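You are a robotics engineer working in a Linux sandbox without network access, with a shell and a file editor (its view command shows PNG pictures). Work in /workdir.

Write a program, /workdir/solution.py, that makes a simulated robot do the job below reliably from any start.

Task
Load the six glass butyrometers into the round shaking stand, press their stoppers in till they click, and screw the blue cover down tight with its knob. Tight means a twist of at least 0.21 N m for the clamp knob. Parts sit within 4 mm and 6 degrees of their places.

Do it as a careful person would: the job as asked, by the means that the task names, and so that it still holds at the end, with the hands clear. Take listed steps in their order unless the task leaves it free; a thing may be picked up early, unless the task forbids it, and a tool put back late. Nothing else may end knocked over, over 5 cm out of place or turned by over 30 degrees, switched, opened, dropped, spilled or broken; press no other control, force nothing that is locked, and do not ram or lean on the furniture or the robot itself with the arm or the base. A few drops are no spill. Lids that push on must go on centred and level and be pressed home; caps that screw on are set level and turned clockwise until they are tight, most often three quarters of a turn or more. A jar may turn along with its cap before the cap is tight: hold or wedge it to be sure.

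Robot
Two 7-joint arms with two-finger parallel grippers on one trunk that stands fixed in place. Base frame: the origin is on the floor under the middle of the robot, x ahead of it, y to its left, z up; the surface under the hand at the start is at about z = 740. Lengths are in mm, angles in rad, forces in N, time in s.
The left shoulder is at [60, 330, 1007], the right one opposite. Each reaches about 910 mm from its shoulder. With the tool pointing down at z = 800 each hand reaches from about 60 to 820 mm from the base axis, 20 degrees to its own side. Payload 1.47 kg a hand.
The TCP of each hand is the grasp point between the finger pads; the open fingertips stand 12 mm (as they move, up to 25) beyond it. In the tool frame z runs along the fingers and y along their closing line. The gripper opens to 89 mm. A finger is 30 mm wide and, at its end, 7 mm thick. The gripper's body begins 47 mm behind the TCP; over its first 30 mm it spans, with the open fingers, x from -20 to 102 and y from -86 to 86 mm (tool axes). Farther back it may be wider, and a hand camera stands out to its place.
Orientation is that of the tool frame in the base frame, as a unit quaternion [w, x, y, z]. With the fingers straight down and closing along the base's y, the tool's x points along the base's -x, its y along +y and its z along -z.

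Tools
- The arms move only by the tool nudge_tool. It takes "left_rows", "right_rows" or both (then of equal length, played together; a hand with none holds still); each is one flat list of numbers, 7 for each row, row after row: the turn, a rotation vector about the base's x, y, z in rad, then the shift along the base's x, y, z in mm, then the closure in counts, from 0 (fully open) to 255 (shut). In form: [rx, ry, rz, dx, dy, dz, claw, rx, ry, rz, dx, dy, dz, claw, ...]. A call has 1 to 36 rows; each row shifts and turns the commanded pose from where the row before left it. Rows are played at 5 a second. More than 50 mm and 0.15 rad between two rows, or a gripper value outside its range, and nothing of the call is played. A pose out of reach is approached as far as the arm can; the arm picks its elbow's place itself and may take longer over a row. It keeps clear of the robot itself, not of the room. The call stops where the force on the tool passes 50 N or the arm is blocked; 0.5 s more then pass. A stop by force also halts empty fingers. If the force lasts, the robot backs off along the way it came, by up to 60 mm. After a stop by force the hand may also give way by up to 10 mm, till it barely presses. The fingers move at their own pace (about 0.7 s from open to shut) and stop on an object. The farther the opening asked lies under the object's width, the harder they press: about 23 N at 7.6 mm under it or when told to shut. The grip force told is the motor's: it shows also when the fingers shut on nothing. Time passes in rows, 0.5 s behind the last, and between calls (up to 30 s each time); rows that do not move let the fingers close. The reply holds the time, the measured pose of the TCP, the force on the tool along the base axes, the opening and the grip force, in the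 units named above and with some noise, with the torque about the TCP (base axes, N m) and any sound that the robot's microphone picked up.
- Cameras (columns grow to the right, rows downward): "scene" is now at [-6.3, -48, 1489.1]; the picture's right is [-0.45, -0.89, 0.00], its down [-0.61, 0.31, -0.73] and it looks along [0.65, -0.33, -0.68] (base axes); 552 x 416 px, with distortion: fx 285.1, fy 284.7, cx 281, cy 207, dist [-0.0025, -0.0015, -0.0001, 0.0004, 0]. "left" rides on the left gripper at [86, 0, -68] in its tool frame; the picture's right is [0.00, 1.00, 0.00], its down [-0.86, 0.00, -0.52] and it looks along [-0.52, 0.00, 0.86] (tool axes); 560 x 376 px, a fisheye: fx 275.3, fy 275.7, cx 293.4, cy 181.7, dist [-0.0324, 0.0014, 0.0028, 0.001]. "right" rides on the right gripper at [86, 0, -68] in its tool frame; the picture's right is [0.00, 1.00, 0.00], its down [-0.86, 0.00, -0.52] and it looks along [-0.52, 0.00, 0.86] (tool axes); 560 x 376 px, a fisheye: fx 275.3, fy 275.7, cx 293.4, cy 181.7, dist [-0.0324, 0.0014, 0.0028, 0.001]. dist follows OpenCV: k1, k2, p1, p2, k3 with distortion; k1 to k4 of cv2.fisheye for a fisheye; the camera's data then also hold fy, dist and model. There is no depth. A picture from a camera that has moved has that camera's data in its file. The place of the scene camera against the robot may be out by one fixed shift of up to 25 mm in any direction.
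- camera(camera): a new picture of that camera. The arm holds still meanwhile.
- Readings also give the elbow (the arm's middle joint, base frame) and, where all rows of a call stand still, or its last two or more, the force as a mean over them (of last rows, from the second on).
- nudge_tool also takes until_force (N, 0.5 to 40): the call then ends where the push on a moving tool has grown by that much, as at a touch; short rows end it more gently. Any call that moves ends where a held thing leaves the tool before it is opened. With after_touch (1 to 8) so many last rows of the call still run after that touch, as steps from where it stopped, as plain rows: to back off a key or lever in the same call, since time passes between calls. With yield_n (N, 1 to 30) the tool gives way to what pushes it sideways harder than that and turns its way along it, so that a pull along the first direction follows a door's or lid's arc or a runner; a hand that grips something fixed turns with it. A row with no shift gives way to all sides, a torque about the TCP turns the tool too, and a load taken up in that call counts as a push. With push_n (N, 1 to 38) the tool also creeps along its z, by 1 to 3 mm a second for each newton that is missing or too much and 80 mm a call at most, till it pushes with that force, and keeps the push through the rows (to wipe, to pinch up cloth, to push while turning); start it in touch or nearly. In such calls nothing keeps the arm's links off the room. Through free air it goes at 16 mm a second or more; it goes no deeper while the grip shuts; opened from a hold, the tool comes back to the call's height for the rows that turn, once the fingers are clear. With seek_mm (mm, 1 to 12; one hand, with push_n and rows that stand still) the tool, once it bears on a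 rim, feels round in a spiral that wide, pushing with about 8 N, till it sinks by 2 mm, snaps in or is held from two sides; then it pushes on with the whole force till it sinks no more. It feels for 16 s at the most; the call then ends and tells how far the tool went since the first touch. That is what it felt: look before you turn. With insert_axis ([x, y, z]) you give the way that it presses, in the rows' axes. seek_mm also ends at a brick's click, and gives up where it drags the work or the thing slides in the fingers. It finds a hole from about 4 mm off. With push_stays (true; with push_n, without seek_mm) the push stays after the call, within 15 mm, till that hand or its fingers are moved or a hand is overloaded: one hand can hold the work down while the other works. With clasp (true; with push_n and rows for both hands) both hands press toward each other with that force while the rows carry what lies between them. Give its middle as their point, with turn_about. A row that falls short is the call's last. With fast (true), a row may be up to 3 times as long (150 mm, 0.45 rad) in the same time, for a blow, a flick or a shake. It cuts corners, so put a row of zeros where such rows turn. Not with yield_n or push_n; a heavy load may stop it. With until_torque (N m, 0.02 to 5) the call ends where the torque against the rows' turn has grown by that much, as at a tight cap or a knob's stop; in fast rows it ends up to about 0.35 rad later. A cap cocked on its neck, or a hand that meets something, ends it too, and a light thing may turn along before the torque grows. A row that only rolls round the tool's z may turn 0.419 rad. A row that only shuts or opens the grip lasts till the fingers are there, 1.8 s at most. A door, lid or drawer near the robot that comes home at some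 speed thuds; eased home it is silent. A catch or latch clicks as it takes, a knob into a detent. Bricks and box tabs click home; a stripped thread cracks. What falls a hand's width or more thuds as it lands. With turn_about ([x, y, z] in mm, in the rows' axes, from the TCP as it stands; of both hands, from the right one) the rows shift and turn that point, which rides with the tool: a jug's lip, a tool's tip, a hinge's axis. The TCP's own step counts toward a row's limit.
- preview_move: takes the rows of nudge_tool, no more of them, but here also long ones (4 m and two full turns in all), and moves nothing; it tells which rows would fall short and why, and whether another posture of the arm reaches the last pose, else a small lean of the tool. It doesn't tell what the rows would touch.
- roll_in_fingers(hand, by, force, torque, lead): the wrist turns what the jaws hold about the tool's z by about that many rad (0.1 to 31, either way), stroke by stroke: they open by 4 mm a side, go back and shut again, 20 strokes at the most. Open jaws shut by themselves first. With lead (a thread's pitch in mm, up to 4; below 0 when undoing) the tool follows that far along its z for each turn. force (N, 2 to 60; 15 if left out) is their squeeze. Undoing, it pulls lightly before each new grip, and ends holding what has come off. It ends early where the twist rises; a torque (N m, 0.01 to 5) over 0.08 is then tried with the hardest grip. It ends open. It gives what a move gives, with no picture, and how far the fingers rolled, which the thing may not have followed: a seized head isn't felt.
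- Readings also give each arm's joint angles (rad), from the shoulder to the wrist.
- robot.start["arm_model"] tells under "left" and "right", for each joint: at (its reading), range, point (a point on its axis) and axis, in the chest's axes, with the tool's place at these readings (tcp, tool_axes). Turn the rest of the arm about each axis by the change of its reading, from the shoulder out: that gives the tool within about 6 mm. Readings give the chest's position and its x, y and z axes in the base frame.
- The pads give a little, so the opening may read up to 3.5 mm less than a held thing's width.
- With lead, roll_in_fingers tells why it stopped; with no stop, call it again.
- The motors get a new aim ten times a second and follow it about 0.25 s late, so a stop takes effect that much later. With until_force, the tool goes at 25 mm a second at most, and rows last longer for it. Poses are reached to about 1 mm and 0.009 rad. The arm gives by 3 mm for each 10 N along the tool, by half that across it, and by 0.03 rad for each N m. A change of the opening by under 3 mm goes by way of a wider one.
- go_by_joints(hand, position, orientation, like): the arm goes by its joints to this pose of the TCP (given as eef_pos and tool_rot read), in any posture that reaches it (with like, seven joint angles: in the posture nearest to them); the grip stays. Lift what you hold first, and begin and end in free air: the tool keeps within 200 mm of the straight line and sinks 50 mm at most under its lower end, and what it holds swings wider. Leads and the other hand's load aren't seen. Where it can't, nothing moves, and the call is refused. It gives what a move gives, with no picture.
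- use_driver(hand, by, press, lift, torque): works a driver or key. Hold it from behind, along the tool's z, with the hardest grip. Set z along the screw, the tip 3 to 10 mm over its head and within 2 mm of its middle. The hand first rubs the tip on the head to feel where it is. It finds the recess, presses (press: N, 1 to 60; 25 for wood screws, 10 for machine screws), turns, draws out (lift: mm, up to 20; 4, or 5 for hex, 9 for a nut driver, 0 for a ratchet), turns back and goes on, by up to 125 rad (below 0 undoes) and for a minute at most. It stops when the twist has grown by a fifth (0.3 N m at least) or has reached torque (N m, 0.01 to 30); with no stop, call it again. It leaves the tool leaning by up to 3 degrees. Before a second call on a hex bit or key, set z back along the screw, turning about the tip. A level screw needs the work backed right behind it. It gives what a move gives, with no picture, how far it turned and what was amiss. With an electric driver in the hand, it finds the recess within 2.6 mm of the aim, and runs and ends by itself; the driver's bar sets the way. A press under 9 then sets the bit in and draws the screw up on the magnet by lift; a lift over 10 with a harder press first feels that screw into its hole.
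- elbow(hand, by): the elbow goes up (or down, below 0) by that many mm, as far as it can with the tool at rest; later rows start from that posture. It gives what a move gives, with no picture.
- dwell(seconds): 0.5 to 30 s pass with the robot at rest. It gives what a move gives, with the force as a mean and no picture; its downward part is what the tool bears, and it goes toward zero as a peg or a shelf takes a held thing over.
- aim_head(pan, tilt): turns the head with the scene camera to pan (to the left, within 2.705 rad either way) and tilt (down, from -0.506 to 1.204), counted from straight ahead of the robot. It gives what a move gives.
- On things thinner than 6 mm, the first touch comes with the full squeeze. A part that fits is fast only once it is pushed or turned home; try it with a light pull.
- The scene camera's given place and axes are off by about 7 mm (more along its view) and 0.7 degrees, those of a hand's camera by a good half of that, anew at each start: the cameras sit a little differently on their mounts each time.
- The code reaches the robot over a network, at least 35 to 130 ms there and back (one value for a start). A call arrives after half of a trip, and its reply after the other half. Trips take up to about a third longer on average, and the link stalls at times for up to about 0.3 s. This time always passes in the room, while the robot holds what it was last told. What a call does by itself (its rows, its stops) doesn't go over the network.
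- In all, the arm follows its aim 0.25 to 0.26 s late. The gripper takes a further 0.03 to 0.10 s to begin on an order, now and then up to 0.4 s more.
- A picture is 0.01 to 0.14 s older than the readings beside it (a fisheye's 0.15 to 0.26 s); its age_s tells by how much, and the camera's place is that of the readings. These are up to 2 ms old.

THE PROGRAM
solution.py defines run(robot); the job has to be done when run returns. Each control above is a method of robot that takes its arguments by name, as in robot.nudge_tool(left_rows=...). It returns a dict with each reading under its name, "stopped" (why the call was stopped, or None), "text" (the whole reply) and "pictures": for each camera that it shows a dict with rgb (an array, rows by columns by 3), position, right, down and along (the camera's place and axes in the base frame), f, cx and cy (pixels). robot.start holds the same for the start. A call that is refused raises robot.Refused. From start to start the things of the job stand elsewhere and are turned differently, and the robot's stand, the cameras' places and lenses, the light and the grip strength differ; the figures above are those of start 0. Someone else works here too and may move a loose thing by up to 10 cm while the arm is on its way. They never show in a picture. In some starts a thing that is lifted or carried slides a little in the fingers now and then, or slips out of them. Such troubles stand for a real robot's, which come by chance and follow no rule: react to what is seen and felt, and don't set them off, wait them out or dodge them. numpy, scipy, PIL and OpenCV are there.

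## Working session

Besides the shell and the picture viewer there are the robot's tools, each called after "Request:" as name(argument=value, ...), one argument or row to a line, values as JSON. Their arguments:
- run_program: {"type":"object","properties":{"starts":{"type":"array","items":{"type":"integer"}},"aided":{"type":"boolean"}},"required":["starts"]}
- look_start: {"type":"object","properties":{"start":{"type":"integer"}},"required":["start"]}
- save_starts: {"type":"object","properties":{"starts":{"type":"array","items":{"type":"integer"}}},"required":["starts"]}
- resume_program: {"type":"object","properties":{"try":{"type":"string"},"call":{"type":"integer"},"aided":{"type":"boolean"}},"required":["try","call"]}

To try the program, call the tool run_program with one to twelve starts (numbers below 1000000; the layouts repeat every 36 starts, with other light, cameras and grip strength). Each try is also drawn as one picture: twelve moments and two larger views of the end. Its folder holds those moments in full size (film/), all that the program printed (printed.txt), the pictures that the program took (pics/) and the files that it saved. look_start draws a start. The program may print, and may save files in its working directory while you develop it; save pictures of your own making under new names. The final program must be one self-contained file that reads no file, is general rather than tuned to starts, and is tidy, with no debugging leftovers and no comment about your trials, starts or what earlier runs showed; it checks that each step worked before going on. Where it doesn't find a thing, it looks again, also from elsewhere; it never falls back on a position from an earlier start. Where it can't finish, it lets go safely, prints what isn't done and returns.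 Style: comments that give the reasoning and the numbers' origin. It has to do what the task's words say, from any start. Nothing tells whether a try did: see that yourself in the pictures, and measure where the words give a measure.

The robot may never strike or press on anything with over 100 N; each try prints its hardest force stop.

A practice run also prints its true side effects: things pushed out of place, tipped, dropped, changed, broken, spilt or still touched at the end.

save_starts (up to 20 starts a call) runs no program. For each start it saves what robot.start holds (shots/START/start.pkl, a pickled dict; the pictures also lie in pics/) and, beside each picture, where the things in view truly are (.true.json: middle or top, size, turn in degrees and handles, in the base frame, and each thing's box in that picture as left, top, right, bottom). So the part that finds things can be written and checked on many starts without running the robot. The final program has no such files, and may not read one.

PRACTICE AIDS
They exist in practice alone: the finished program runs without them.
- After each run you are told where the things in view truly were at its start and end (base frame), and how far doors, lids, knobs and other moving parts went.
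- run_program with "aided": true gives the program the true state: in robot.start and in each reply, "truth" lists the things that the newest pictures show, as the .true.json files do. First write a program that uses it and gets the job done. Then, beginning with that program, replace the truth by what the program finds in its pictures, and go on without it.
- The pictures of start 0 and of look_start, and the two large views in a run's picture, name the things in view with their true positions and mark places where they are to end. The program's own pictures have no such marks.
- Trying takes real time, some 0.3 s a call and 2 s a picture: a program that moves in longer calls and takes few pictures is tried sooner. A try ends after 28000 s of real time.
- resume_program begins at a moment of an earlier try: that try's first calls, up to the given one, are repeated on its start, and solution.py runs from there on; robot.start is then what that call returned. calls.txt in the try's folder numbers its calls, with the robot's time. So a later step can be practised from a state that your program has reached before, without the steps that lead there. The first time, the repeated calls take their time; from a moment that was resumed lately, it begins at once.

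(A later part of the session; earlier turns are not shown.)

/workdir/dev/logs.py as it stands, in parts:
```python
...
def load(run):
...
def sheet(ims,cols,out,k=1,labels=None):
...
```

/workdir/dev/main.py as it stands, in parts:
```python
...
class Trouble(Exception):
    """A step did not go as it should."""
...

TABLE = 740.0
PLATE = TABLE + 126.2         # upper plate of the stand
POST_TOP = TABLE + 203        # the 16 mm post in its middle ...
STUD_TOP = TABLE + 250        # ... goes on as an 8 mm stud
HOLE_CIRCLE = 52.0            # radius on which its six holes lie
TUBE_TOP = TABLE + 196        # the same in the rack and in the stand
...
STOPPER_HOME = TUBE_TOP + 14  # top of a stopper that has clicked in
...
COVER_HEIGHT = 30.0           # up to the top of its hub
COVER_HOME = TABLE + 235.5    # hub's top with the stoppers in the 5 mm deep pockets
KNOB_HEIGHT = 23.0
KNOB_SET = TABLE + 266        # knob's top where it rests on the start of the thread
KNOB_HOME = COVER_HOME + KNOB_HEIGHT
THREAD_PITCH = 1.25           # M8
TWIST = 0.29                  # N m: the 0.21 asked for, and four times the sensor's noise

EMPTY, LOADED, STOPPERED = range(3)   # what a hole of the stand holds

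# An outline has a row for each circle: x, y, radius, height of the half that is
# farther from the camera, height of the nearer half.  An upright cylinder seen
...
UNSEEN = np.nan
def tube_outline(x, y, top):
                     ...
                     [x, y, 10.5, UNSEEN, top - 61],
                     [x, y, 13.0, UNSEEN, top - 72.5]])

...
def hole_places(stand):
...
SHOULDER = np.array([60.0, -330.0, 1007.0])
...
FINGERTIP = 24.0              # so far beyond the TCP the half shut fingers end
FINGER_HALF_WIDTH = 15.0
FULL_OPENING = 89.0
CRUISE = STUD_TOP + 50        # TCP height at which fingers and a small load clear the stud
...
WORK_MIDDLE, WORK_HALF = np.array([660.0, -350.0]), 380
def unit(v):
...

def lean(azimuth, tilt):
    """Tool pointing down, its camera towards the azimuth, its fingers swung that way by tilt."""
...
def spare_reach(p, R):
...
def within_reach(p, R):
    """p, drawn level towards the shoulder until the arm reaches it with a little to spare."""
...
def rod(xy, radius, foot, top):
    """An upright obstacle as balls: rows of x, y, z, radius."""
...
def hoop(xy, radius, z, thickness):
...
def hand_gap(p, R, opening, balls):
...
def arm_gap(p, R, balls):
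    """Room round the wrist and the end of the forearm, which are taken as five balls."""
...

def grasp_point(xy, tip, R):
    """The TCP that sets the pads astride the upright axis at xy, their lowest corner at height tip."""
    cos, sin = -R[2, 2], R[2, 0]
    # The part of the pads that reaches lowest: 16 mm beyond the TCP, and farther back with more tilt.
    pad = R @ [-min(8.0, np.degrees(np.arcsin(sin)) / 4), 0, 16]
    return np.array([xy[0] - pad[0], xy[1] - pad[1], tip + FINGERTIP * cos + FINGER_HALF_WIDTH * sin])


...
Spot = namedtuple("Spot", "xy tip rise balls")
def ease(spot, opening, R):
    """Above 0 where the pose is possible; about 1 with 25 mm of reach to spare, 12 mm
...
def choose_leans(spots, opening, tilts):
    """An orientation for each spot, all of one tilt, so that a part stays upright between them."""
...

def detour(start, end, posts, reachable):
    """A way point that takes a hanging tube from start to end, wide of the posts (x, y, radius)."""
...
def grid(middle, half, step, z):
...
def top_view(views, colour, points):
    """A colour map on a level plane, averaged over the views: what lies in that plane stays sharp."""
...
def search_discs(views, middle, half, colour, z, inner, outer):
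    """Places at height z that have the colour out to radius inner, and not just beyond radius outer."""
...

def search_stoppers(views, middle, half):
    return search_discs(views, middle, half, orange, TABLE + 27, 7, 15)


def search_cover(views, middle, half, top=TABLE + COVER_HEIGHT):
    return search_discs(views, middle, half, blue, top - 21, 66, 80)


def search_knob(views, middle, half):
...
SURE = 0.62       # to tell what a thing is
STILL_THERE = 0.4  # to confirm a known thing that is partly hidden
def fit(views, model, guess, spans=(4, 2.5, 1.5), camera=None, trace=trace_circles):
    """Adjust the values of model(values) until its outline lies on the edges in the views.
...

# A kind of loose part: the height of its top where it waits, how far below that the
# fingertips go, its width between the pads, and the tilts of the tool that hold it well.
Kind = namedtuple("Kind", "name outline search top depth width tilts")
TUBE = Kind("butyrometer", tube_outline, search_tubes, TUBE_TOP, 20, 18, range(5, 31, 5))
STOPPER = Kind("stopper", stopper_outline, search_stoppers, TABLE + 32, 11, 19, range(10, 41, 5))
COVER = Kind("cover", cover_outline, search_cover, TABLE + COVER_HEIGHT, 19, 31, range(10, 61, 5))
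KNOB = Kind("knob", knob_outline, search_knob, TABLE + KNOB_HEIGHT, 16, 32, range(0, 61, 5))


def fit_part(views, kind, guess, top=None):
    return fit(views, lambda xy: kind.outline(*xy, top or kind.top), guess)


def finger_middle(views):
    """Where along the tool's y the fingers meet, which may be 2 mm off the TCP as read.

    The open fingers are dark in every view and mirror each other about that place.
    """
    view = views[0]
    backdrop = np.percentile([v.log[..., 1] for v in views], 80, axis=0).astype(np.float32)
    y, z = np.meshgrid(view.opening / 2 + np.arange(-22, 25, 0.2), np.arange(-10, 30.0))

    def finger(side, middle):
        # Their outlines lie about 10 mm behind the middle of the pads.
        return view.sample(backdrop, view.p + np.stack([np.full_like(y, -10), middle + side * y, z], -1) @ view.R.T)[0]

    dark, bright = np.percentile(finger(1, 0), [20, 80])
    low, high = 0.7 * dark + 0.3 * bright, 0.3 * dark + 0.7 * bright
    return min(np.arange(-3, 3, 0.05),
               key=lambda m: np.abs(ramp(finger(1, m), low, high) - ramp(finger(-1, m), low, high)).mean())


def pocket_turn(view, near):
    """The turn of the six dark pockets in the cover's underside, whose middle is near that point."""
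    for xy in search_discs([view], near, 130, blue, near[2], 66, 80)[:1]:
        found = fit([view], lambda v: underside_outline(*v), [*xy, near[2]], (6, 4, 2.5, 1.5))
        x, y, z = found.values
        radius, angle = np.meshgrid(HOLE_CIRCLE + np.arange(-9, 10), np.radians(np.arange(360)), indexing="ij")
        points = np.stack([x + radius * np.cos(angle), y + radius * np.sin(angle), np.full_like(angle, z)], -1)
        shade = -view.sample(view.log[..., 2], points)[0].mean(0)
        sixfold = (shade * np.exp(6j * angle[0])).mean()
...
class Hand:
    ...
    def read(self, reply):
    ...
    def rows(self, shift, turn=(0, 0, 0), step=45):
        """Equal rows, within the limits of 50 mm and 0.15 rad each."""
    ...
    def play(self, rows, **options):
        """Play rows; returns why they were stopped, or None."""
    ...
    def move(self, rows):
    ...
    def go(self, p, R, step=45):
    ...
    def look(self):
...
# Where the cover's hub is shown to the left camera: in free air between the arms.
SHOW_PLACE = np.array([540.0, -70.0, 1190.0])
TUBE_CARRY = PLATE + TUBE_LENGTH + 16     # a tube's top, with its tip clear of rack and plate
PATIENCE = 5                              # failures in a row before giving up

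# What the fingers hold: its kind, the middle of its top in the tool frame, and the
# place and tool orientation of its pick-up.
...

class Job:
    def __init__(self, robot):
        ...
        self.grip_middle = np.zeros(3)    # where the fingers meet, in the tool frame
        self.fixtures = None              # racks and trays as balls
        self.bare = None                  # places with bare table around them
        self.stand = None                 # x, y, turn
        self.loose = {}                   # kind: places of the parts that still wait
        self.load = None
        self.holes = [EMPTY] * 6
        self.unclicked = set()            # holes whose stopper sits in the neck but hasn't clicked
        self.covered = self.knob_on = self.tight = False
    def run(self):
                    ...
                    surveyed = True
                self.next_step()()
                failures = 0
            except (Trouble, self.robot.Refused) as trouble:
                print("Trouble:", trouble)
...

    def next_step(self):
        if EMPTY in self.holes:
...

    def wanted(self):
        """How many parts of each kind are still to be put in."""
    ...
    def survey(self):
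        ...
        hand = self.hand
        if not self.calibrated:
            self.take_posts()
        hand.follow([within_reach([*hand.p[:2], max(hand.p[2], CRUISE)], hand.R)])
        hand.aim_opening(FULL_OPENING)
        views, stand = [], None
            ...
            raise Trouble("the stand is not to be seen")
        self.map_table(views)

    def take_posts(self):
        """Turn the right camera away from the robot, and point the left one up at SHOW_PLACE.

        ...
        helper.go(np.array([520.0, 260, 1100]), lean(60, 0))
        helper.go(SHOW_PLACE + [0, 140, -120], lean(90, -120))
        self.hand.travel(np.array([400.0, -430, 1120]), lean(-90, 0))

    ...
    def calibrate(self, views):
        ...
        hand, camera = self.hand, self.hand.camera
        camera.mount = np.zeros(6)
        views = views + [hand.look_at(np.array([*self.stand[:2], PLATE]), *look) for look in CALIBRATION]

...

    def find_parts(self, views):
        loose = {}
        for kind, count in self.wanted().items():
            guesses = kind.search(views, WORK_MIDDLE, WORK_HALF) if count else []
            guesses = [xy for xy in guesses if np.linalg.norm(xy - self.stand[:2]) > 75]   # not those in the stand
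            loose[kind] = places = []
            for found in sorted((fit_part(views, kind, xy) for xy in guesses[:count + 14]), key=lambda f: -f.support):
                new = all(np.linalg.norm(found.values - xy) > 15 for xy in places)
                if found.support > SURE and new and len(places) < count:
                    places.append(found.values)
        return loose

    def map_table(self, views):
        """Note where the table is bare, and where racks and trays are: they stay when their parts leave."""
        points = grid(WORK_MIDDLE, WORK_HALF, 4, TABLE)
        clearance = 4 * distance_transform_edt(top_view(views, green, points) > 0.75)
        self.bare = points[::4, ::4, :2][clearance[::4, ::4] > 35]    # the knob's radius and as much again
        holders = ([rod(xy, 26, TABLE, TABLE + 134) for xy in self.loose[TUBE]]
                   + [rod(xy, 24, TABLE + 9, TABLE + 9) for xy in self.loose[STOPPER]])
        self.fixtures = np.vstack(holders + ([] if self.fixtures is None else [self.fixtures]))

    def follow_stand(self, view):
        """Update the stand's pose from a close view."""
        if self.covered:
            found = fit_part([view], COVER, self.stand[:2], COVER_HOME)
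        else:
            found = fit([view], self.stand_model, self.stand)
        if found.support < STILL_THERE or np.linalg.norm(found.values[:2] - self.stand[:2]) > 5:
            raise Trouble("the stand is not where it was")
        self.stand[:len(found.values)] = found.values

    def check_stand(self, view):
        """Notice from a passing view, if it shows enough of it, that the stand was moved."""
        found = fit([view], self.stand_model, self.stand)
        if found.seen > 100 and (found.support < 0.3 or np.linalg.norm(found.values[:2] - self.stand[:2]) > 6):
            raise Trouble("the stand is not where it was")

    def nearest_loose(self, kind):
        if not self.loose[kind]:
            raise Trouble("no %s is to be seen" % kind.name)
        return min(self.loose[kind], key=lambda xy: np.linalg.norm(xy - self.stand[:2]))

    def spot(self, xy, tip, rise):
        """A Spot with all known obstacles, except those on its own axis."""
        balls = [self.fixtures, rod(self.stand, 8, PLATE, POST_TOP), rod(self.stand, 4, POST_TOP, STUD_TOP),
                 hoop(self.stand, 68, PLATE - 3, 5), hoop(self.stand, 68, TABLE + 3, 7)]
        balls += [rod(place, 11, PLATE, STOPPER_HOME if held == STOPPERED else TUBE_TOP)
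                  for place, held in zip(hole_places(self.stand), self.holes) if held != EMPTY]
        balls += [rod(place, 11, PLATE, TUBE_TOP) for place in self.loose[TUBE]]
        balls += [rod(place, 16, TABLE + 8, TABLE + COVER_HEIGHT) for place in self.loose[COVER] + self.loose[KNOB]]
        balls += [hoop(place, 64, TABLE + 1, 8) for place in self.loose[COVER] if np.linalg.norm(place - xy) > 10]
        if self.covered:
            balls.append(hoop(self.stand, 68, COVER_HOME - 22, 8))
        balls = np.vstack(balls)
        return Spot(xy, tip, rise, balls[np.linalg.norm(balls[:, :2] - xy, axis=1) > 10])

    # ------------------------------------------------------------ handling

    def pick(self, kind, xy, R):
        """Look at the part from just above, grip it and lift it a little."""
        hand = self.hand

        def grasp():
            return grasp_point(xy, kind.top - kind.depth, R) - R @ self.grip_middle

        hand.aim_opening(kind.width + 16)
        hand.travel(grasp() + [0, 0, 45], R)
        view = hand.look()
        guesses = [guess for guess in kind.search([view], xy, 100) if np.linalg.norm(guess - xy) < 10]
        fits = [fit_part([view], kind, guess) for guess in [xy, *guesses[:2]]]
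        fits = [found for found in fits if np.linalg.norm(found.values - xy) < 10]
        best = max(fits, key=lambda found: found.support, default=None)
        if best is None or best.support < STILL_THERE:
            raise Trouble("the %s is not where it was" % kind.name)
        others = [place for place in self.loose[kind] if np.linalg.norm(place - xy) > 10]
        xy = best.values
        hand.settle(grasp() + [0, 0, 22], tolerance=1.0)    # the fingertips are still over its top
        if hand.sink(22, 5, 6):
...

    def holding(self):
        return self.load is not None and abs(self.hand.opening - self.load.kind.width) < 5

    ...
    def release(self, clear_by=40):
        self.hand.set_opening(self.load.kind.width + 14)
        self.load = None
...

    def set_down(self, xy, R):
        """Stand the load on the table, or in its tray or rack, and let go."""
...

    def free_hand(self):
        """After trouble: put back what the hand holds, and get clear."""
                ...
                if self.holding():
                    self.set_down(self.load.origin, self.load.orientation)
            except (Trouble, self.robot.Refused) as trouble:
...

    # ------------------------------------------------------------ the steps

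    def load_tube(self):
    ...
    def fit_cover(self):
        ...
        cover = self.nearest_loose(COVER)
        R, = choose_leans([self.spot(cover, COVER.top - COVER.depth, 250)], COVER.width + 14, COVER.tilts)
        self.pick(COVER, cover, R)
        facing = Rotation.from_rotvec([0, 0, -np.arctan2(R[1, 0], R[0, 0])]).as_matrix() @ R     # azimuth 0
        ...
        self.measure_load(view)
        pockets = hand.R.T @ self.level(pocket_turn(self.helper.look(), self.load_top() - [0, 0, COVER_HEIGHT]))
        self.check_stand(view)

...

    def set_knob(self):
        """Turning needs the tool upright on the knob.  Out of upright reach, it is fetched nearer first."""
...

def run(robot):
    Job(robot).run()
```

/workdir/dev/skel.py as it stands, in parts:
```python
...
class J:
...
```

```bash
cd /workdir/dev && cat > s13.py <<'E'
from s7 import *
D=pickle.load(open('strays.pkl','rb'))
PS=[(10,-7,6),(5.4,6,18)]; PK=[(15.9,-11.5,11.5)]
rng=np.random.default_rng(0)
for o in D[int(sys.argv[1])::2]:
    t=o['t']; st=t['name']=='rubber stopper'; P=PS if st else PK
    c=np.array(t['centre']); V=[mk(s) for s in o['shots'][:3]]; t0=time.time()
    xy=search_discs(V,c[:2],20,orange,TABLE+18,7,18)[0] if st else c[:2]+2
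    G=[np.r_[np.r_[xy,z]+2*ax,ax] for ax in AX for z in ((750,767) if st else (754,))]
    E=[fit(V,lambda x:rims(P,x),g,(8,4,2,1.5),trace=trace_cylinders) for g in G]
    E=[e for e in E if rims(P,e.values)[...,2].min()>TABLE-3]; E.sort(key=lambda e:-e.support); e=E[0]; ex=unit(e.values[3:])
    other=[(g.support,np.degrees(np.arccos(unit(g.values[3:])[2]))) for g in E if unit(g.values[3:])@ex<0.9]
    print('%2d t%3d |'%(o['run'],t['tilt']),(e.values[:3]-6*st*ex-c).round(1),'%3.0f %.2f'%(np.degrees(np.arccos(ex[2])),e.support),np.round(other[:1],2),len(E)-len(other),'%.0fs'%(time.time()-t0))
E
export OMP_NUM_THREADS=1; python s13.py 0 > /tmp/a.txt & python s13.py 1 > /tmp/b.txt; wait; cat /tmp/a.txt /tmp/b.txt
```

```text
 1 t  0 | [ 0.2  1.1 -0.9]   1 0.89 [[  0.72 171.84]] 27 6s
 1 t 90 | [-0.1  0.5  0.3]  89 0.81 [[ 0.5  64.63]] 4 6s
 1 t180 | [1.2 1.1 1.8] 176 0.88 [[ 0.52 28.44]] 1 6s
 5 t  0 | [-1.  -0.3 -0.9]   0 0.84 [[  0.77 178.35]] 24 6s
 5 t 90 | [-0.6 -0.7  0.1]  88 0.79 [[ 0.49 39.82]] 8 6s
 5 t  0 | [-0.3 -0.1 -1.2]   0 0.93 [[  0.78 178.06]] 23 6s
 8 t180 | [-0.6  0.   1.4] 177 0.84 [[0.4  3.71]] 2 6s
 8 t 36 | [-0.1  1.5 -1.3]  34 0.80 [[ 0.53 49.12]] 20 7s
 8 t 33 | [-0.4  0.2 -1.2]  32 0.71 [[ 0.5  50.18]] 14 7s
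 8 t 86 | [-0.7  1.7 -1. ]  89 0.64 [[ 0.62 90.93]] 5 3s
11 t  0 | [-0.8  1.2 -1. ]   0 0.90 [[  0.81 178.19]] 23 6s
11 t 92 | [-0.8  1.3  0.1]  93 0.81 [[ 0.49 30.  ]] 4 6s
11 t  0 | [-0.6  0.7 -0.6]   0 0.90 [[  0.79 176.16]] 18 6s
14 t180 | [ 0.5 -0.8  1.3] 176 0.65 [[0.49 3.5 ]] 2 6s
14 t  0 | [-0.4 -1.7 -0.7]   1 0.87 [[  0.77 177.72]] 20 6s
14 t 90 | [ 0.7 -0.9  0.7]  85 0.84 [[ 0.51 56.55]] 9 6s
23 t180 | [-2.  -2.7 12.4] 159 0.42 [[  0.41 156.94]] 1 6s
23 t  0 | [-1.  -0.2 -0.5]   0 0.79 [[  0.74 177.5 ]] 19 6s
23 t180 | [-0.8 -0.3  1.7] 176 0.75 [[ 0.38 78.07]] 2 6s
 1 t 31 | [-0.2  0.1 -0.4]  30 0.84 [[ 0.49 48.61]] 18 7s
 1 t 29 | [-0.7  1.6 -1.2]  28 0.89 [[  0.56 157.37]] 13 6s
 1 t180 | [0.7 0.9 1.8] 177 0.72 [[ 0.41 18.93]] 2 6s
 5 t180 | [-0.2  0.6  0.7] 177 0.63 [[ 0.44 23.71]] 2 6s
 5 t180 | [0.1 0.9 1.7] 175 0.60 [[ 0.38 77.49]] 2 6s
 5 t180 | [-0.8 -0.6  1.5] 178 0.81 [[ 0.41 33.46]] 2 6s
 8 t  0 | [-0.5  0.4 -1.2]   1 0.82 [[  0.78 179.15]] 26 6s
 8 t 23 | [-0.4  0.9 -1.2]  22 0.89 [[  0.85 157.56]] 13 7s
 8 t 35 | [-0.5  1.1 -1.3]  35 0.86 [[  0.6  158.09]] 12 7s
11 t 75 | [-0.9  1.6 -0.1]  73 0.84 [[ 0.49 25.57]] 9 6s
11 t  0 | [-0.3  0.5 -1.2]   1 0.91 [[  0.77 179.  ]] 27 6s
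11 t  0 | [-0.9  0.5 -1.1]   0 0.91 [[  0.76 176.99]] 21 6s
14 t 90 | [-0.9 -0.8  0.7]  89 0.86 [[ 0.55 88.75]] 7 6s
14 t180 | [ 0.6 -0.4  2.1] 175 0.72 [[ 0.36 80.85]] 2 6s
14 t 90 | [0.1 0.2 0.4]  91 0.78 [[ 0.52 26.15]] 7 6s
23 t 36 | [-0.6  0.2 -1. ]  32 0.81 [[ 0.55 41.35]] 15 6s
23 t  0 | [-0.5  0.1 -0.7]   2 0.75 [[  0.62 176.89]] 25 6s
23 t 31 | [-1.  -0.3 -1.2]  30 0.77 [[ 0.62 36.78]] 19 6s
```

```bash
cd /workdir/dev && cp main.py main_v2.py && python - <<'E'
s=open('main.py').read()
def rep(a,b,n=1):
    global s
    assert s.count(a)==n,(s.count(a),a)
    s=s.replace(a,b)

rep('''TABLE = 740.0
''','''TABLE = 740.0
TRAY = TABLE + 18             # top of the stoppers' trays
RACK = TABLE + 123.5          # upper plate of the tubes' racks
''')
rep('''EMPTY, LOADED, STOPPERED = range(3)   # what a hole of the stand holds
''','''EMPTY, LOADED, STOPPERED = range(3)   # what a hole of the stand holds
UP = np.array([0.0, 0, 1])
''')
rep('''[x, y, 13.0, UNSEEN, top - 72.5]])''','''[x, y, 13.0, UNSEEN, RACK]])''')

rep('''    """The TCP that sets the pads astride the upright axis at xy, their lowest corner at height tip."""
    cos, sin = -R[2, 2], R[2, 0]
    # The part of the pads that reaches lowest: 16 mm beyond the TCP, and farther back with more tilt.
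    pad = R @ [-min(8.0, np.degrees(np.arcsin(sin)) / 4), 0, 16]
    return np.array([xy[0] - pad[0], xy[1] - pad[1], tip + FINGERTIP * cos + FINGER_HALF_WIDTH * sin])
''','''    """The TCP that sets the pads astride the upright axis at xy, their lowest corner at height tip."""
    # The part of the pads that reaches lowest: 16 mm beyond the TCP, and farther back with more tilt.
    pad = R @ [-np.clip(np.degrees(np.arcsin(R[2, 0])) / 4, -8, 8), 0, 16]
    return np.array([xy[0] - pad[0], xy[1] - pad[1], tip + over_tips(np.zeros(3), R)])
''')
rep('''def grasp_point(xy, tip, R):''','''def over_tips(point, R):
    """How high a point of the tool frame is over the lowest corner of the fingers."""
    return R[2] @ (point - [0, 0, FINGERTIP]) + FINGER_HALF_WIDTH * abs(R[2, 0])


def grasp_point(xy, tip, R):''')

rep('''def detour(start, end, posts, reachable):''','''Hold = namedtuple("Hold", "ease xy axis R")


def holds(spot, opening, axis, most_tilt=62):
    """The easiest hold on a part with this axis, for each angle between the tool and that axis.

    The fingers close level and square to the axis.  Tilted by under -32 degrees the
    camera would meet the table, by over 62 the gripper's back.
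    """
    best = {}
    for azimuth in range(-110, 61, 5):
        along, across, down = axis @ lean(azimuth, 0)
        slant = np.degrees(np.arctan2(-along, -down))
        for angle in range(-180, 180, 10):
            tilt = (angle + slant + 180) % 360 - 180
            if abs(across) < 0.09 and -32 < tilt < most_tilt:      # the pads straighten 5 degrees of skew
                R = lean(azimuth, tilt)
                hold = Hold(ease(spot, opening, R) - 0.0025 * abs(tilt), spot.xy, axis, R)
                if hold.ease > (best[angle].ease if angle in best else 0):
                    best[angle] = hold
    return best


def easiest_move(here, goals):
    """The two holds that take a part from here to one of the goals in one grip, or None."""
    pairs = [(here[angle], there[angle]) for there in goals for angle in here.keys() & there.keys()]
    return max(pairs, key=lambda pair: min(pair[0].ease, pair[1].ease), default=None)


def pad_point(limits):
    """Where between the pads to hold a thing: as deep as can be while, for each
    (orientation, height) in limits, the fingers reach no more than that below it."""
    points = [np.array([x, 0.0, z]) for z in range(12, 25) for x in sorted(range(-10, 11), key=abs)]
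    return min(points, key=lambda point: max(0, *(over_tips(point, R) - height for R, height in limits)))


def detour(start, end, posts, reachable):''')

rep('''def search_stoppers(views, middle, half):
    return search_discs(views, middle, half, orange, TABLE + 27, 7, 15)
''','''def search_stoppers(views, middle, half):
    return search_discs(views, middle, half, orange, TRAY + 9, 7, 15)


def search_fallen_stoppers(views, middle, half):
    """A height midway between those of a stopper on the table and one on a tray serves for both."""
    return search_discs(views, middle, half, orange, TRAY, 7, 18)
''')

rep('''# A kind of loose part: the height of its top where it waits, how far below that the
# fingertips go, its width between the pads, and the tilts of the tool that hold it well.
Kind = namedtuple("Kind", "name outline search top depth width tilts")
TUBE = Kind("butyrometer", tube_outline, search_tubes, TUBE_TOP, 20, 18, range(5, 31, 5))
STOPPER = Kind("stopper", stopper_outline, search_stoppers, TABLE + 32, 11, 19, range(10, 41, 5))
COVER = Kind("cover", cover_outline, search_cover, TABLE + COVER_HEIGHT, 19, 31, range(10, 61, 5))
KNOB = Kind("knob", knob_outline, search_knob, TABLE + KNOB_HEIGHT, 16, 32, range(0, 61, 5))


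def fit_part(views, kind, guess, top=None):
    return fit(views, lambda xy: kind.outline(*xy, top or kind.top), guess)
''','''# A kind of loose part: the height of its top where it waits, how far below that the
# fingertips go, its width between the pads, and the tilts of the tool that hold it well.
Kind = namedtuple("Kind", "name outline search top depth width tilts")
TUBE = Kind("butyrometer", tube_outline, search_tubes, TUBE_TOP, 20, 18, range(5, 46, 5))
STOPPER = Kind("stopper", stopper_outline, search_stoppers, TABLE + 32, 11, 19, range(10, 51, 5))
COVER = Kind("cover", cover_outline, search_cover, TABLE + COVER_HEIGHT, 19, 31, range(10, 61, 5))
KNOB = Kind("knob", knob_outline, search_knob, TABLE + KNOB_HEIGHT, 16, 32, range(0, 61, 5))

# The cylinders that show of a part in any attitude: radius, and the depths of both rims under its top.
CYLINDERS = {TUBE: [(10.6, 27.1, 61)], STOPPER: [(10, 0, 13), (5.4, 13, 25)], KNOB: [(15.9, 0, 23)]}


def fit_part(views, kind, guess, top=None):
    return fit(views, lambda xy: kind.outline(*xy, top or kind.top), guess)


def rims(kind, top, axis):
    axis = unit(axis)
    side = unit(np.cross(axis, [0.8, 0.5, 0.33]))     # any direction off the axis will do
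    angles = np.linspace(0, 2 * np.pi, 24, endpoint=False)[:, None]
    ring = np.cos(angles) * side + np.sin(angles) * np.cross(axis, side)
    return np.array([np.vstack([top - depth * axis + radius * ring for depth in depths])
                     for radius, *depths in CYLINDERS[kind]])


def attitudes(*tilts):
    """Axes at these tilts from upright, all round the compass."""
    return [-lean(heading, tilt)[:, 2] for tilt in tilts for heading in range(0, 360, 30 if tilt % 180 else 360)]


def fit_leaning_tube(views, hole):
    """Top and axis of a tube that stands in a hole, where it can lean by 26 degrees; None if there is none."""
    pivot = np.array([*hole, RACK])
    fits = [fit(views, lambda arm: rims(TUBE, pivot + arm, arm), (TUBE_TOP - RACK) * axis, (6, 3, 1.5),
                trace=trace_cylinders) for axis in attitudes(0, 11, 22)]
    best = max(fits, key=lambda found: found.support)
    return (pivot + best.values, unit(best.values)) if best.support > SURE else None


def fit_fallen(views, kind, xy):
    """Top and axis of a stopper or knob that rests on the table or a tray; None if there is none."""
    def model(pose):
        return rims(kind, pose[:3], pose[3:])

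    guesses = [[*([*xy, floor + 10] + 9 * axis), *axis] for floor in (TABLE, TRAY) for axis in attitudes(0, 30, 60, 90, 180)]
    fits = [fit(views, model, guess, (8, 4, 2, 1.5), trace=trace_cylinders) for guess in guesses]
    # A stopper on its head looks much like one that stands with its plug sunk into the table.
    fits = [found for found in fits if found.support > 0.5 and model(found.values)[..., 2].min() > TABLE - 3]
    if not fits:
        return None
    pose = max(fits, key=lambda found: found.support).values
    axis = unit(pose[3:])
    # Within the fit's error of 8 degrees of level or plumb, it rests flat.
    flat = axis * [1, 1, 0] if abs(axis[2]) < 0.14 else axis * UP if abs(axis[2]) > 0.99 else axis
    return pose[:3], unit(flat)


def knob_is_overturned(views, xy):
    """Whether the dark bore shows in its upper face."""
    face = grid(xy, 10, 1, KNOB.top)
    radius = np.linalg.norm(face[..., :2] - xy, axis=-1)
    light = top_view(views, lambda view: view.log[..., 1], face)
    return light[(radius > 7) & (radius < 10)].mean() - light[radius < 2.5].mean() > 0.15
''')
open('main.py','w').write(s)
E
cat > s14.py <<'E'
from rp import *; from main import *
def ev(V,xy):
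    face=grid(xy,10,1,KNOB.top); radius=np.linalg.norm(face[...,:2]-xy,axis=-1); light=top_view(V,lambda v:v.log[...,1],face)
    return light[(radius>7)&(radius<10)].mean()-light[radius<2.5].mean()
S=calibrated('021_start11')
for k,s in enumerate(S):
    for t in s['truth']:
        if t['name']=='clamp knob' and t['tilt']>170: print(k,t['centre'],round(ev([mk(s)],np.array(t['centre'][:2])),2),end='; ')
print()
ims=[]
for run in [r.split('/')[-1] for r in sorted(glob.glob('/workdir/runs/024*'))]:
    S=calibrated(run); V=[mk(s) for s in S[:9]]; t=[t for s in S[:3] for t in s['truth'] if t['name']=='clamp knob'][0]
    xy=fit_part(V,KNOB,t['centre'][:2]).values; print(run,round(ev(V,xy),3),round(ev(V[:3],xy),3))
    pts=grid([705,-188],110,1,TRAY); g=top_view(V,green,pts); ims.append((np.dstack([g,g,np.maximum(g,g<0.1)])*255).astype(np.uint8))
sheet(ims,6,'a.png',1.2)
E
python s14.py
```

```text
22 [834.0, -71.0, 751.0] 0.66; 23 [834.0, -71.0, 751.0] 0.0; 
024_start2 0.008 0.011
024_start26 0.006 0.004
024_start27 0.019 0.015
024_start29 0.018 0.023
024_start3 0.009 0.014
024_start30 0.014 0.016
024_start31 0.01 0.012
024_start32 0.012 0.014
024_start33 0.024 0.031
024_start34 0.018 0.028
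024_start35 0.004 0.002
024_start4 0.012 0.015
```

View /workdir/v/a.png

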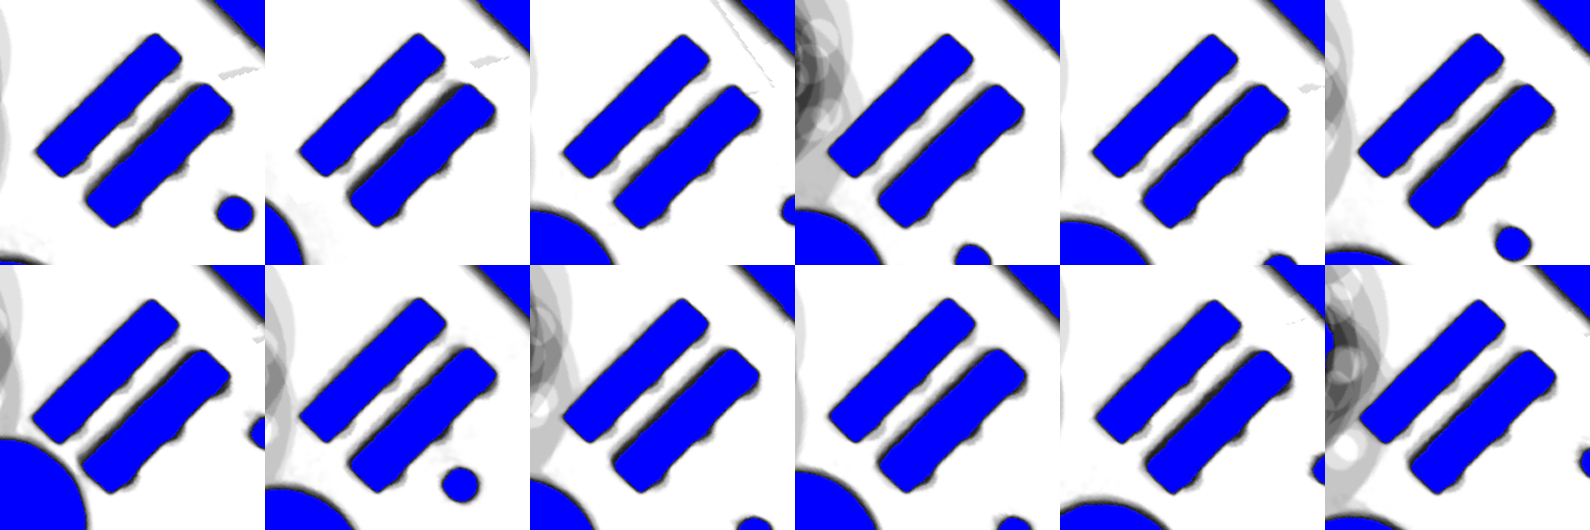

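```bash
cd /workdir/dev && python - <<'E'
s=open('main.py').read()
def rep(a,b,n=1):
    global s
    assert s.count(a)==n,(s.count(a),a)
    s=s.replace(a,b)
def between(a,b,new):
    global s
    i=s.index(a); j=s.index(b,i); s=s[:i]+new+s[j:]

rep('''SHOW_PLACE = np.array([540.0, -70.0, 1190.0])
''','''SHOW_PLACE = np.array([540.0, -70.0, 1190.0])
# The left hand looks up at it from one side, and otherwise waits out of the right arm's way.
HELPER_LOOKS, HELPER_WAITS, HELPER_AIM = SHOW_PLACE + [0, 140, -120], SHOW_PLACE + [0, 340, -120], lean(90, -120)
''')
between('# What the fingers hold','class Job','''# What the fingers hold: its kind, its width between them, the middle of its top in the
# tool frame, and where that top goes and how the tool is turned when it is set down.
Load = namedtuple("Load", "kind width offset place orientation")


''')
rep('''        self.fixtures = None              # racks and trays as balls
''','''        self.homes = {}                   # kind: the holes of its racks or trays
        self.fixtures = None              # racks and trays as balls
''')
rep('''        self.load = None
        self.holes = [EMPTY] * 6
''','''        self.strays = {}                  # kind: places where a missing part may be
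        self.load = None
        self.holes = [EMPTY] * 6
''')
rep('''        if not self.calibrated:
            self.take_posts()
''','''        if not self.calibrated:
            hand.camera.mount = np.zeros(6)
            self.take_posts()
''')
rep('''        camera.mount = np.zeros(6)
        views = views +''','''        views = views +''')
rep('''        self.map_table(views)

''','''        self.map_table(views)
        self.strays = {kind: self.find_strays(views, kind) for kind in CYLINDERS}

''')
rep('''        helper.go(SHOW_PLACE + [0, 140, -120], lean(90, -120))
''','''        helper.go(HELPER_WAITS, HELPER_AIM)
''')
between('    def find_parts','    def follow_stand','''    def find_parts(self, views):
        """The parts that wait upright, ready to be picked up."""
        loose = {}
        for kind, count in self.wanted().items():
            guesses = kind.search(views, WORK_MIDDLE, WORK_HALF) if count else []
            guesses = [xy for xy in guesses if np.linalg.norm(xy - self.stand[:2]) > 75]   # not those in the stand
            loose[kind] = places = []
            for found in sorted((fit_part(views, kind, xy) for xy in guesses[:count + 14]), key=lambda f: -f.support):
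                xy = found.values
                # A tube or stopper that is off its hole's axis leans or lies.
                seated = kind not in self.homes or among(xy, self.homes[kind], 2.5)
                upright = seated and not (kind is KNOB and knob_is_overturned(views, xy))
                if found.support > SURE and upright and not among(xy, places, 15) and len(places) < count:
                    places.append(xy)
        return loose

    def find_strays(self, views, kind):
        """Where to look more closely for the parts that are missing, the likeliest place first."""
        missing = self.wanted()[kind] - len(self.loose[kind])
        if not missing:
            return []
        if kind is TUBE:
            holes = self.free_homes(TUBE) + [xy for xy, held in zip(hole_places(self.stand), self.holes) if held == EMPTY]
            return [hole for hole in holes if fit_leaning_tube(views, hole)]
        guesses = (search_knob if kind is KNOB else search_fallen_stoppers)(views, WORK_MIDDLE, WORK_HALF)
        return [xy for xy in guesses if not among(xy, self.loose[kind], 12) and not among(xy, [self.stand[:2]], 75)][:missing + 2]

    def free_homes(self, kind):
        return [xy for xy in self.homes.get(kind, []) if not among(xy, self.loose[kind], 12)]

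    def map_table(self, views):
        """Note where the table is bare, and at the first survey where racks and trays are."""
        points = grid(WORK_MIDDLE, WORK_HALF, 4, TABLE)
        clearance = 4 * distance_transform_edt(top_view(views, green, points) > 0.75)
        self.bare = points[::4, ::4, :2][clearance[::4, ::4] > 35]    # the knob's radius and as much again
        if self.fixtures is None:
            self.homes = {kind: list(self.loose[kind]) for kind in (TUBE, STOPPER)}
            # A tray is what hides the mat round the stoppers, out to half its diagonal between two.
            points = grid(WORK_MIDDLE, WORK_HALF, 6, TRAY)
            trays = [[x, y, TRAY - 4, 4] for x, y, _ in points[top_view(views, green, points) < 0.1]
                     if among([x, y], self.homes[STOPPER], 32)]
            self.fixtures = np.vstack([np.reshape(trays, (-1, 4))] + [rod(xy, 26, TABLE, RACK + 10) for xy in self.homes[TUBE]])

    def close_views(self, xy, top):
        """Look at a place from three sides, each time from as low as the hand has room."""
        hand, balls, views = self.hand, self.spot(xy, top, 0).balls, []
        hand.aim_opening(FULL_OPENING)
        for azimuth in (-100, -20, 60):
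            R = lean(azimuth, 0)
            p = within_reach([*xy, top + 65], R)
            while p[2] < CRUISE and (hand_gap(p, R, FULL_OPENING, balls) < 15 or arm_gap(p, R, balls) < 30):
                p = within_reach(p + 20 * UP, R)
            hand.travel(p, R)
            views.append(hand.look())
        return views

''')
rep('''def lean(azimuth, tilt):''','''def among(xy, places, radius):
    return any(np.linalg.norm(place - xy) < radius for place in places)


def lean(azimuth, tilt):''')
between('    def nearest_loose','    def holding','''    def nearest_loose(self, kind):
        if not self.loose[kind]:
            raise Trouble("no %s is to be seen" % kind.name)
        return min(self.loose[kind], key=lambda xy: np.linalg.norm(xy - self.stand[:2]))

    def bare_places(self, near):
        """Places on the bare table that the hand reaches upright, the nearest first."""
        places = [xy for xy in self.bare if spare_reach(np.array([*xy, TABLE + 80]), lean(0, 0)) > 25]
        return sorted(places, key=lambda xy: np.linalg.norm(xy - near))

    def spot(self, xy, tip, rise):
        """A Spot with the known obstacles that reach above the fingertips, except those on its own axis."""
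        balls = [self.fixtures, rod(self.stand, 8, PLATE, POST_TOP), rod(self.stand, 4, POST_TOP, STUD_TOP),
                 hoop(self.stand, 68, PLATE - 3, 5), hoop(self.stand, 68, TABLE + 3, 7)]
        balls += [rod(place, 11, PLATE, STOPPER_HOME if held == STOPPERED else TUBE_TOP)
                  for place, held in zip(hole_places(self.stand), self.holes) if held != EMPTY]
        balls += [rod(place, 11, PLATE, TUBE_TOP) for place in self.loose[TUBE]]
        balls += [rod(place, 12, TRAY, STOPPER.top) for place in self.loose[STOPPER]]
        balls += [rod(place, 16, TABLE + 8, TABLE + COVER_HEIGHT) for place in self.loose[COVER] + self.loose[KNOB]]
        balls += [hoop(place, 64, TABLE + 1, 8) for place in self.loose[COVER] if np.linalg.norm(place - xy) > 10]
        if self.covered:
            balls.append(hoop(self.stand, 68, COVER_HOME - 22, 8))
        balls = np.vstack(balls)
        matter = (np.linalg.norm(balls[:, :2] - xy, axis=1) > 10) & (balls[:, 2] + balls[:, 3] > tip)
        return Spot(xy, tip, rise, balls[matter])

    # ------------------------------------------------------------ handling

    def pick(self, kind, xy, R):
        """Look at a waiting part from just above, grip it and lift it a little."""
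        hand = self.hand

        def grasp():
            return grasp_point(xy, kind.top - kind.depth, R) - R @ self.grip_middle

        hand.aim_opening(kind.width + 16)
        hand.travel(grasp() + 45 * UP, R)
        view = hand.look()
        guesses = [guess for guess in kind.search([view], xy, 100) if np.linalg.norm(guess - xy) < 10]
        fits = [fit_part([view], kind, guess) for guess in [xy, *guesses[:2]]]
        fits = [found for found in fits if np.linalg.norm(found.values - xy) < 10]
        best = max(fits, key=lambda found: found.support, default=None)
        if best is None or best.support < STILL_THERE:
            raise Trouble("the %s is not where it was" % kind.name)
        self.loose[kind] = [place for place in self.loose[kind] if np.linalg.norm(place - xy) > 10]
        xy = best.values
        self.grip(kind, kind.width, np.array([*xy, kind.top]), grasp(), R)
        hand.rise(25, step=10)
        self.check_grip()

    def grip(self, kind, width, top, p, R):
        """Come down to p, with the fingers astride the part that has its top there, and close them."""
        hand = self.hand
        hand.settle(p + 22 * UP, tolerance=1.0)    # the fingertips are still above it
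        if hand.sink(22, 5, 6):
            raise Trouble("the fingers met something beside the %s" % kind.name)
        hand.settle(p, tolerance=0.8)
        hand.set_opening(0)
        offset = hand.R.T @ (top - hand.p)
        offset[1] = self.grip_middle[1]            # the fingers have centred it
        self.load = Load(kind, width, offset, top, R)
        self.check_grip()

''')
rep('abs(self.hand.opening - self.load.kind.width) < 5','abs(self.hand.opening - self.load.width) < 5')
rep('self.hand.set_opening(self.load.kind.width + 14)','self.hand.set_opening(self.load.width + 14)')
between('    def set_down','    def free_hand','''    def set_down(self, place, R):
        """Put the load on the table, or in its tray or rack, with its top at place; let go once it bears."""
        hand, kind = self.hand, self.load.kind
        if kind is TUBE:
            if np.linalg.norm(self.load_top()[:2] - place[:2]) > 8:
                hand.rise(TUBE_CARRY - self.load_top()[2])
                self.carry_tube(place[:2], R)
            if self.lower_tube(place[:2]) > 60:      # not yet deep enough for the hole to hold it
                raise Trouble("the butyrometer doesn't go back into its hole")
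        else:
            hand.rise(20)                            # straight off the stud, if it is on it
            self.carry(place, place[2] + 20, R, CRUISE + 20 * (kind is COVER))
            self.align(place, place[2] + 16)
            if not self.lower(place[2] - 8, 1.5, 3):
                raise Trouble("nothing bears the %s where it was to go" % kind.name)
            if kind is STOPPER and self.load_top()[2] > STOPPER.top + 8:    # its plug is beside the hole
                hand.seek(3, 6)
        self.release()

''')
rep('self.set_down(self.load.origin, self.load.orientation)','self.set_down(self.load.place, self.load.orientation)')
rep('''    # ------------------------------------------------------------ the steps
''','''    # ------------------------------------------------------------ parts that slipped out

    def right_tube(self):
        """A tube that fell back may have missed its seat, and lean in the upper plate's hole."""
        hand, hole = self.hand, self.strays[TUBE].pop(0)
        found = fit_leaning_tube(self.close_views(hole, TUBE_TOP), hole)
        if found is None:
            return
        top, axis = found
        middle = top - 9 * axis
        options = holds(self.spot(middle[:2], middle[2] - 11, 60), TUBE.width + 16, axis)
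        angle = max(options.keys() & {10, 20, 30}, key=lambda a: options[a].ease, default=None)
        if angle is None:
            raise Trouble("the hand has no room at the leaning butyrometer")
        R = options[angle].R
        upright = lean(np.degrees(np.arctan2(R[1, 0], R[0, 0])), angle)
        p = middle - R @ (pad_point([(upright, 11)]) + self.grip_middle)
        hand.aim_opening(TUBE.width + 16)
        hand.travel(p + 45 * UP, R)
        self.grip(TUBE, TUBE.width, top, p, R)
        place = np.array([*hole, TUBE_TOP])
        self.load = self.load._replace(place=place, orientation=upright)
        # Drawn out by 60 mm it has only its thin stem in the hole, and can swing upright there.
        hand.move(hand.rows(60 * axis, step=15))
        hand.go(place + 60 * UP - upright @ self.load.offset, upright, step=15)
        self.set_down(place, upright)
        in_stand = np.flatnonzero(np.linalg.norm(hole_places(self.stand) - hole, axis=1) < 10)
        if len(in_stand):
            self.holes[in_stand[0]] = LOADED
        else:
            self.loose[TUBE].append(hole)

    def stand_up(self, kind):
        """Bring a fallen stopper or knob upright again, looking at it anew after each move."""
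        hand, xy, expected = self.hand, self.strays[kind].pop(0), UP
        for _ in range(6):
            views = self.close_views(xy, TRAY + 22)
            found = fit_fallen(views, kind, xy)
            if found is None:
                return
            top, axis = found
            if kind is KNOB:    # its outline is the same both ways; its bore or the last move must tell
                if abs(axis[2]) > 0.7:
                    expected = -UP if knob_is_overturned(views, top[:2]) else UP
                if axis @ expected < 0:
                    top, axis = top - KNOB_HEIGHT * axis, -axis
            if axis[2] > 0.99 and abs(top[2] - kind.top) < 3:
                if not among(top[:2], self.loose[kind], 12):
                    self.loose[kind].append(top[:2])
                return
            width, p, take, put = self.plan_turn(kind, top, axis)
            hand.aim_opening(width + 16)
            hand.travel(p + 45 * UP, take.R)
            self.grip(kind, width, top, p, take.R)
            # Its top comes to the usual height if upright, a radius up if lying, or onto the table.
            height = {1: kind.top, 0: TABLE + kind.width / 2, -1: TABLE}[round(put.axis[2])]
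            self.set_down(np.array([*put.xy, height]), put.R)
            xy, expected = put.xy - 8 * put.axis[:2], put.axis
        raise Trouble("the %s doesn't stay upright" % kind.name)

    def plan_turn(self, kind, top, axis):
        """The first of up to three moves that stand a part up: width, TCP and the two holds.

        The hand can swing it by a quarter turn at most, and not at every place and
        heading, so it may have to rest on the bare table on its way.
        """
        def goal(xy, attitude, tip=TABLE + 1.5):
            options = holds(self.spot(xy, tip, 45), kind.width + 16, attitude)
            return {angle: hold for angle, hold in options.items() if hold.ease > 0.8}

        rests = self.bare_places(top[:2])[:60:5]
        homes = self.free_homes(kind) if kind is STOPPER else rests
        goals = [[goal(xy, UP, kind.top - kind.depth) for xy in homes]]
        on_the_way = [goal(xy, attitude) for xy in rests for attitude in attitudes(90, 180)]
        for _ in range(2):
            goals.append([options for options in on_the_way if easiest_move(options, goals[-1])])
        # By its body if there is room; else, with little tilt, by a plug that sticks up between the trays.
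        for (radius, *depths), most_tilt in zip(CYLINDERS[kind], (62, 22)):
            middle = top - np.mean(depths) * axis
            room = min(11, middle[2] - (TRAY if middle[2] > TRAY - 1 else TABLE) - 1.5)
            here = holds(self.spot(middle[:2], middle[2] - room, 45), 2 * radius + 16, axis, most_tilt)
            for take, put in filter(None, (easiest_move(here, stage) for stage in goals)):
                pad = pad_point([(take.R, room), (put.R, 11)])
                p = middle - take.R @ (pad + self.grip_middle) + max(0, over_tips(pad, take.R) - room) * UP
                return 2 * radius, p, take, put
        raise Trouble("the hand has no room at the fallen %s" % kind.name)

    # ------------------------------------------------------------ the steps
''')
between('    def next_step','    def wanted','''    def take_step(self):
        """The next step in the task's order, but first the search for a part of that kind that is astray."""
        kind = next((kind for kind, count in self.wanted().items() if count), None)
        if self.unclicked:
            self.press_stopper()
        elif self.strays.get(kind) and len(self.loose[kind]) < self.wanted()[kind]:
            self.right_tube() if kind is TUBE else self.stand_up(kind)
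        else:
            {TUBE: self.load_tube, STOPPER: self.fit_stopper, COVER: self.fit_cover,
             KNOB: self.set_knob, None: self.tighten_knob}[kind]()

''')
rep('''                self.next_step()()
                failures = 0
''','''                to_do = sum(self.wanted().values())
                self.take_step()
                if sum(self.wanted().values()) < to_do:
                    failures = 0
''')
rep('''        R, = choose_leans([self.spot(cover, COVER.top - COVER.depth, 250)], COVER.width + 14, COVER.tilts)
''','''        spots = [self.spot(cover, COVER.top - COVER.depth, 250), self.spot(self.stand[:2], COVER_HOME, 60)]
        R, _ = choose_leans(spots, COVER.width + 14, COVER.tilts)
''')
rep('''        pockets = hand.R.T @ self.level(pocket_turn(self.helper.look(), self.load_top() - [0, 0, COVER_HEIGHT]))
''','''        self.helper.go(HELPER_LOOKS, HELPER_AIM)
        from_below = self.helper.look()
        self.helper.go(HELPER_WAITS, HELPER_AIM)
        pockets = hand.R.T @ self.level(pocket_turn(from_below, self.load_top() - COVER_HEIGHT * UP))
''')
between('    def set_knob','def run(robot)','''    def knob_lean(self):
        """Upright where the hand reaches the stud so; else tilted enough to swing 45 degrees each way round it."""
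        x, y = self.stand[:2] - SHOULDER[:2]
        outward = np.degrees(np.arctan2(y, x))
        for tilt in (0, *range(20, 61, 5)):
            ends = [lean(outward + swing, tilt) for swing in (-45, 45)]
            if min(spare_reach(grasp_point(self.stand, STUD_TOP + 15, R), R) for R in ends) > (15 if tilt else 0):
                return outward, tilt
        raise Trouble("the stand is out of reach")

    def set_knob(self):
        """The knob is taken at the tilt that the turning needs; if that is out of reach, it is fetched nearer first."""
        hand, knob = self.hand, self.nearest_loose(KNOB)
        tip, opening = KNOB.top - KNOB.depth, KNOB.width + 16
        outward, tilt = self.knob_lean()

        def ease_at(xy):
            spot = self.spot(xy, tip, 50)
            return max(ease(spot, opening, lean(azimuth, tilt)) for azimuth in (-60, -20, 20))

        if ease_at(knob) < 0.5:
            place = next((xy for xy in self.bare_places(knob) if ease_at(xy) > 1), None)
            if place is None:
                raise Trouble("there is no free place to change the grip on the knob")
            fetch, put = choose_leans([self.spot(xy, tip, 50) for xy in (knob, place)], opening, KNOB.tilts)
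            self.pick(KNOB, knob, fetch)
            self.set_down(np.array([*place, KNOB.top]), put)
            knob = place
        R, = choose_leans([self.spot(knob, tip, 50)], opening, [tilt])
        self.pick(KNOB, knob, R)
        self.carry(self.stand, STUD_TOP + KNOB_HEIGHT + 8, lean(outward + 45, tilt) if tilt else R, CRUISE - 5)
        view = hand.look()
        self.follow_stand(view)
        self.measure_load(view)
        self.thread_on(STUD_TOP + KNOB_HEIGHT, KNOB_SET + 2.5, KNOB_SET - 6)
        # The first strokes follow at once, in the grip that holds it level.
        self.knob_on, self.load = True, None
        self.screw_down(tilt)

    def tighten_knob(self):
        """Take up the turning again after an interruption."""
        hand, (outward, tilt) = self.hand, self.knob_lean()
        R = lean(outward + 45 * bool(tilt), tilt)
        hand.aim_opening(KNOB.width + 16)
        hand.travel(grasp_point(self.stand, KNOB_SET + 6, R), R, CRUISE - 5)
        top = self.height_of(KNOB, (KNOB_SET + KNOB_HOME) / 2)
        hand.settle(grasp_point(self.stand, top - KNOB.depth, R) - R @ self.grip_middle)
        self.screw_down(tilt)

    def screw_down(self, tilt):
        """Turn clockwise until the twist is reached, and see that the knob is down on the hub by then."""
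        hand = self.hand
        wound = hand.last_joint
        twisted = self.crank_knob() if tilt else self.roll_knob()
        hand.set_opening(KNOB.width + 16)
        hand.rise(25, step=15)
        if not tilt:
            hand.wind_to(wound)
        if self.height_of(KNOB, KNOB_HOME) > KNOB_HOME + 2.5 or not twisted:
            raise Trouble("the knob is not yet tight")
        self.tight = True

    def roll_knob(self):
        """With the tool on the knob's axis, the wrist turns it.  Returns whether the twist was reached."""
        for _ in range(5):      # six turns take it home, and a call makes two to three
            reply = self.hand.read(self.robot.roll_in_fingers(hand="right", by=25, lead=THREAD_PITCH, torque=TWIST))
            if reply["stopped"]:
                return "torque asked for" in reply["text"]
        return False

    def crank_knob(self):
        """The tilted hand swings round the knob, a quarter turn at a time.  Returns whether the twist was reached."""
        hand = self.hand
        p, R = hand.p, hand.R
        for stroke in range(32):
            hand.set_opening(0)
            axis = [*map(float, self.stand[:2] - hand.p[:2]), 0.0]
            if hand.play(hand.rows(-THREAD_PITCH / 4 * UP, -np.pi / 2 * UP), turn_about=axis, until_torque=TWIST):
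                return True
            hand.set_opening(KNOB.width + 12)
            axis = [*map(float, self.stand[:2] - hand.p[:2]), 0.0]
            hand.play(hand.rows([0, 0, 0], Rotation.from_matrix(R @ hand.R.T).as_rotvec()), turn_about=axis)
            hand.settle(p - min(THREAD_PITCH * (stroke + 1) / 4, KNOB_SET - KNOB_HOME) * UP)
        return False


''')
open('main.py','w').write(s)
E
python - <<'E'
import sys; sys.path.insert(0,'/workdir/dev')
from main import *
for d in (640,655,660,665,670,700,730,760):
    J=Job.__new__(Job); J.stand=np.array([60+d,-330,0.])
    try: print(d,J.knob_lean(),spare_reach(np.array([60+d,-330,1035.]),lean(0,0)).round(1))
    except Trouble as e: print(d,e)
E
grep -h "= carry None" -A1 /workdir/runs/016_start14/out.txt | tail -3; grep -n "roll_in" /workdir/runs/024_start3/out.txt | cut -c1-600
```

```text
640 (np.float64(0.0), 0) 21.4
655 (np.float64(0.0), 0) 7.9
660 (np.float64(0.0), 0) 3.4
665 (np.float64(0.0), 0) -1.2
670 (np.float64(0.0), 20) -5.7
700 (np.float64(0.0), 20) -33.0
730 (np.float64(0.0), 25) -60.6
760 (np.float64(0.0), 35) -88.3
309:[421 627]       > roll_in_fingers {'hand': 'right', 'by': 25, 'lead': 1.25, 'torque': 0.29} |  | [] F [-0.9, -0.4, -0.5] z [675.1, -410.0, 1009.2] ['fingers rolled: 19.199', 'strokes: 7']
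310:[422 688]       > roll_in_fingers {'hand': 'right', 'by': 25, 'lead': 1.25, 'torque': 0.29} |  | [] F [-0.4, 0.0, -1.4] z [675.0, -409.9, 1006.5] ['fingers rolled: 15.882', 'strokes: 6']
311:[423 713]       > roll_in_fingers {'hand': 'right', 'by': 25, 'lead': 1.25, 'torque': 0.29} | the twist at the wrist rose to the torque asked for | [] F [0.3, -0.6, -0.5] z [675.0, -409.5, 1006.6] ['fingers rolled: 2.443', 'strokes: 3']
```

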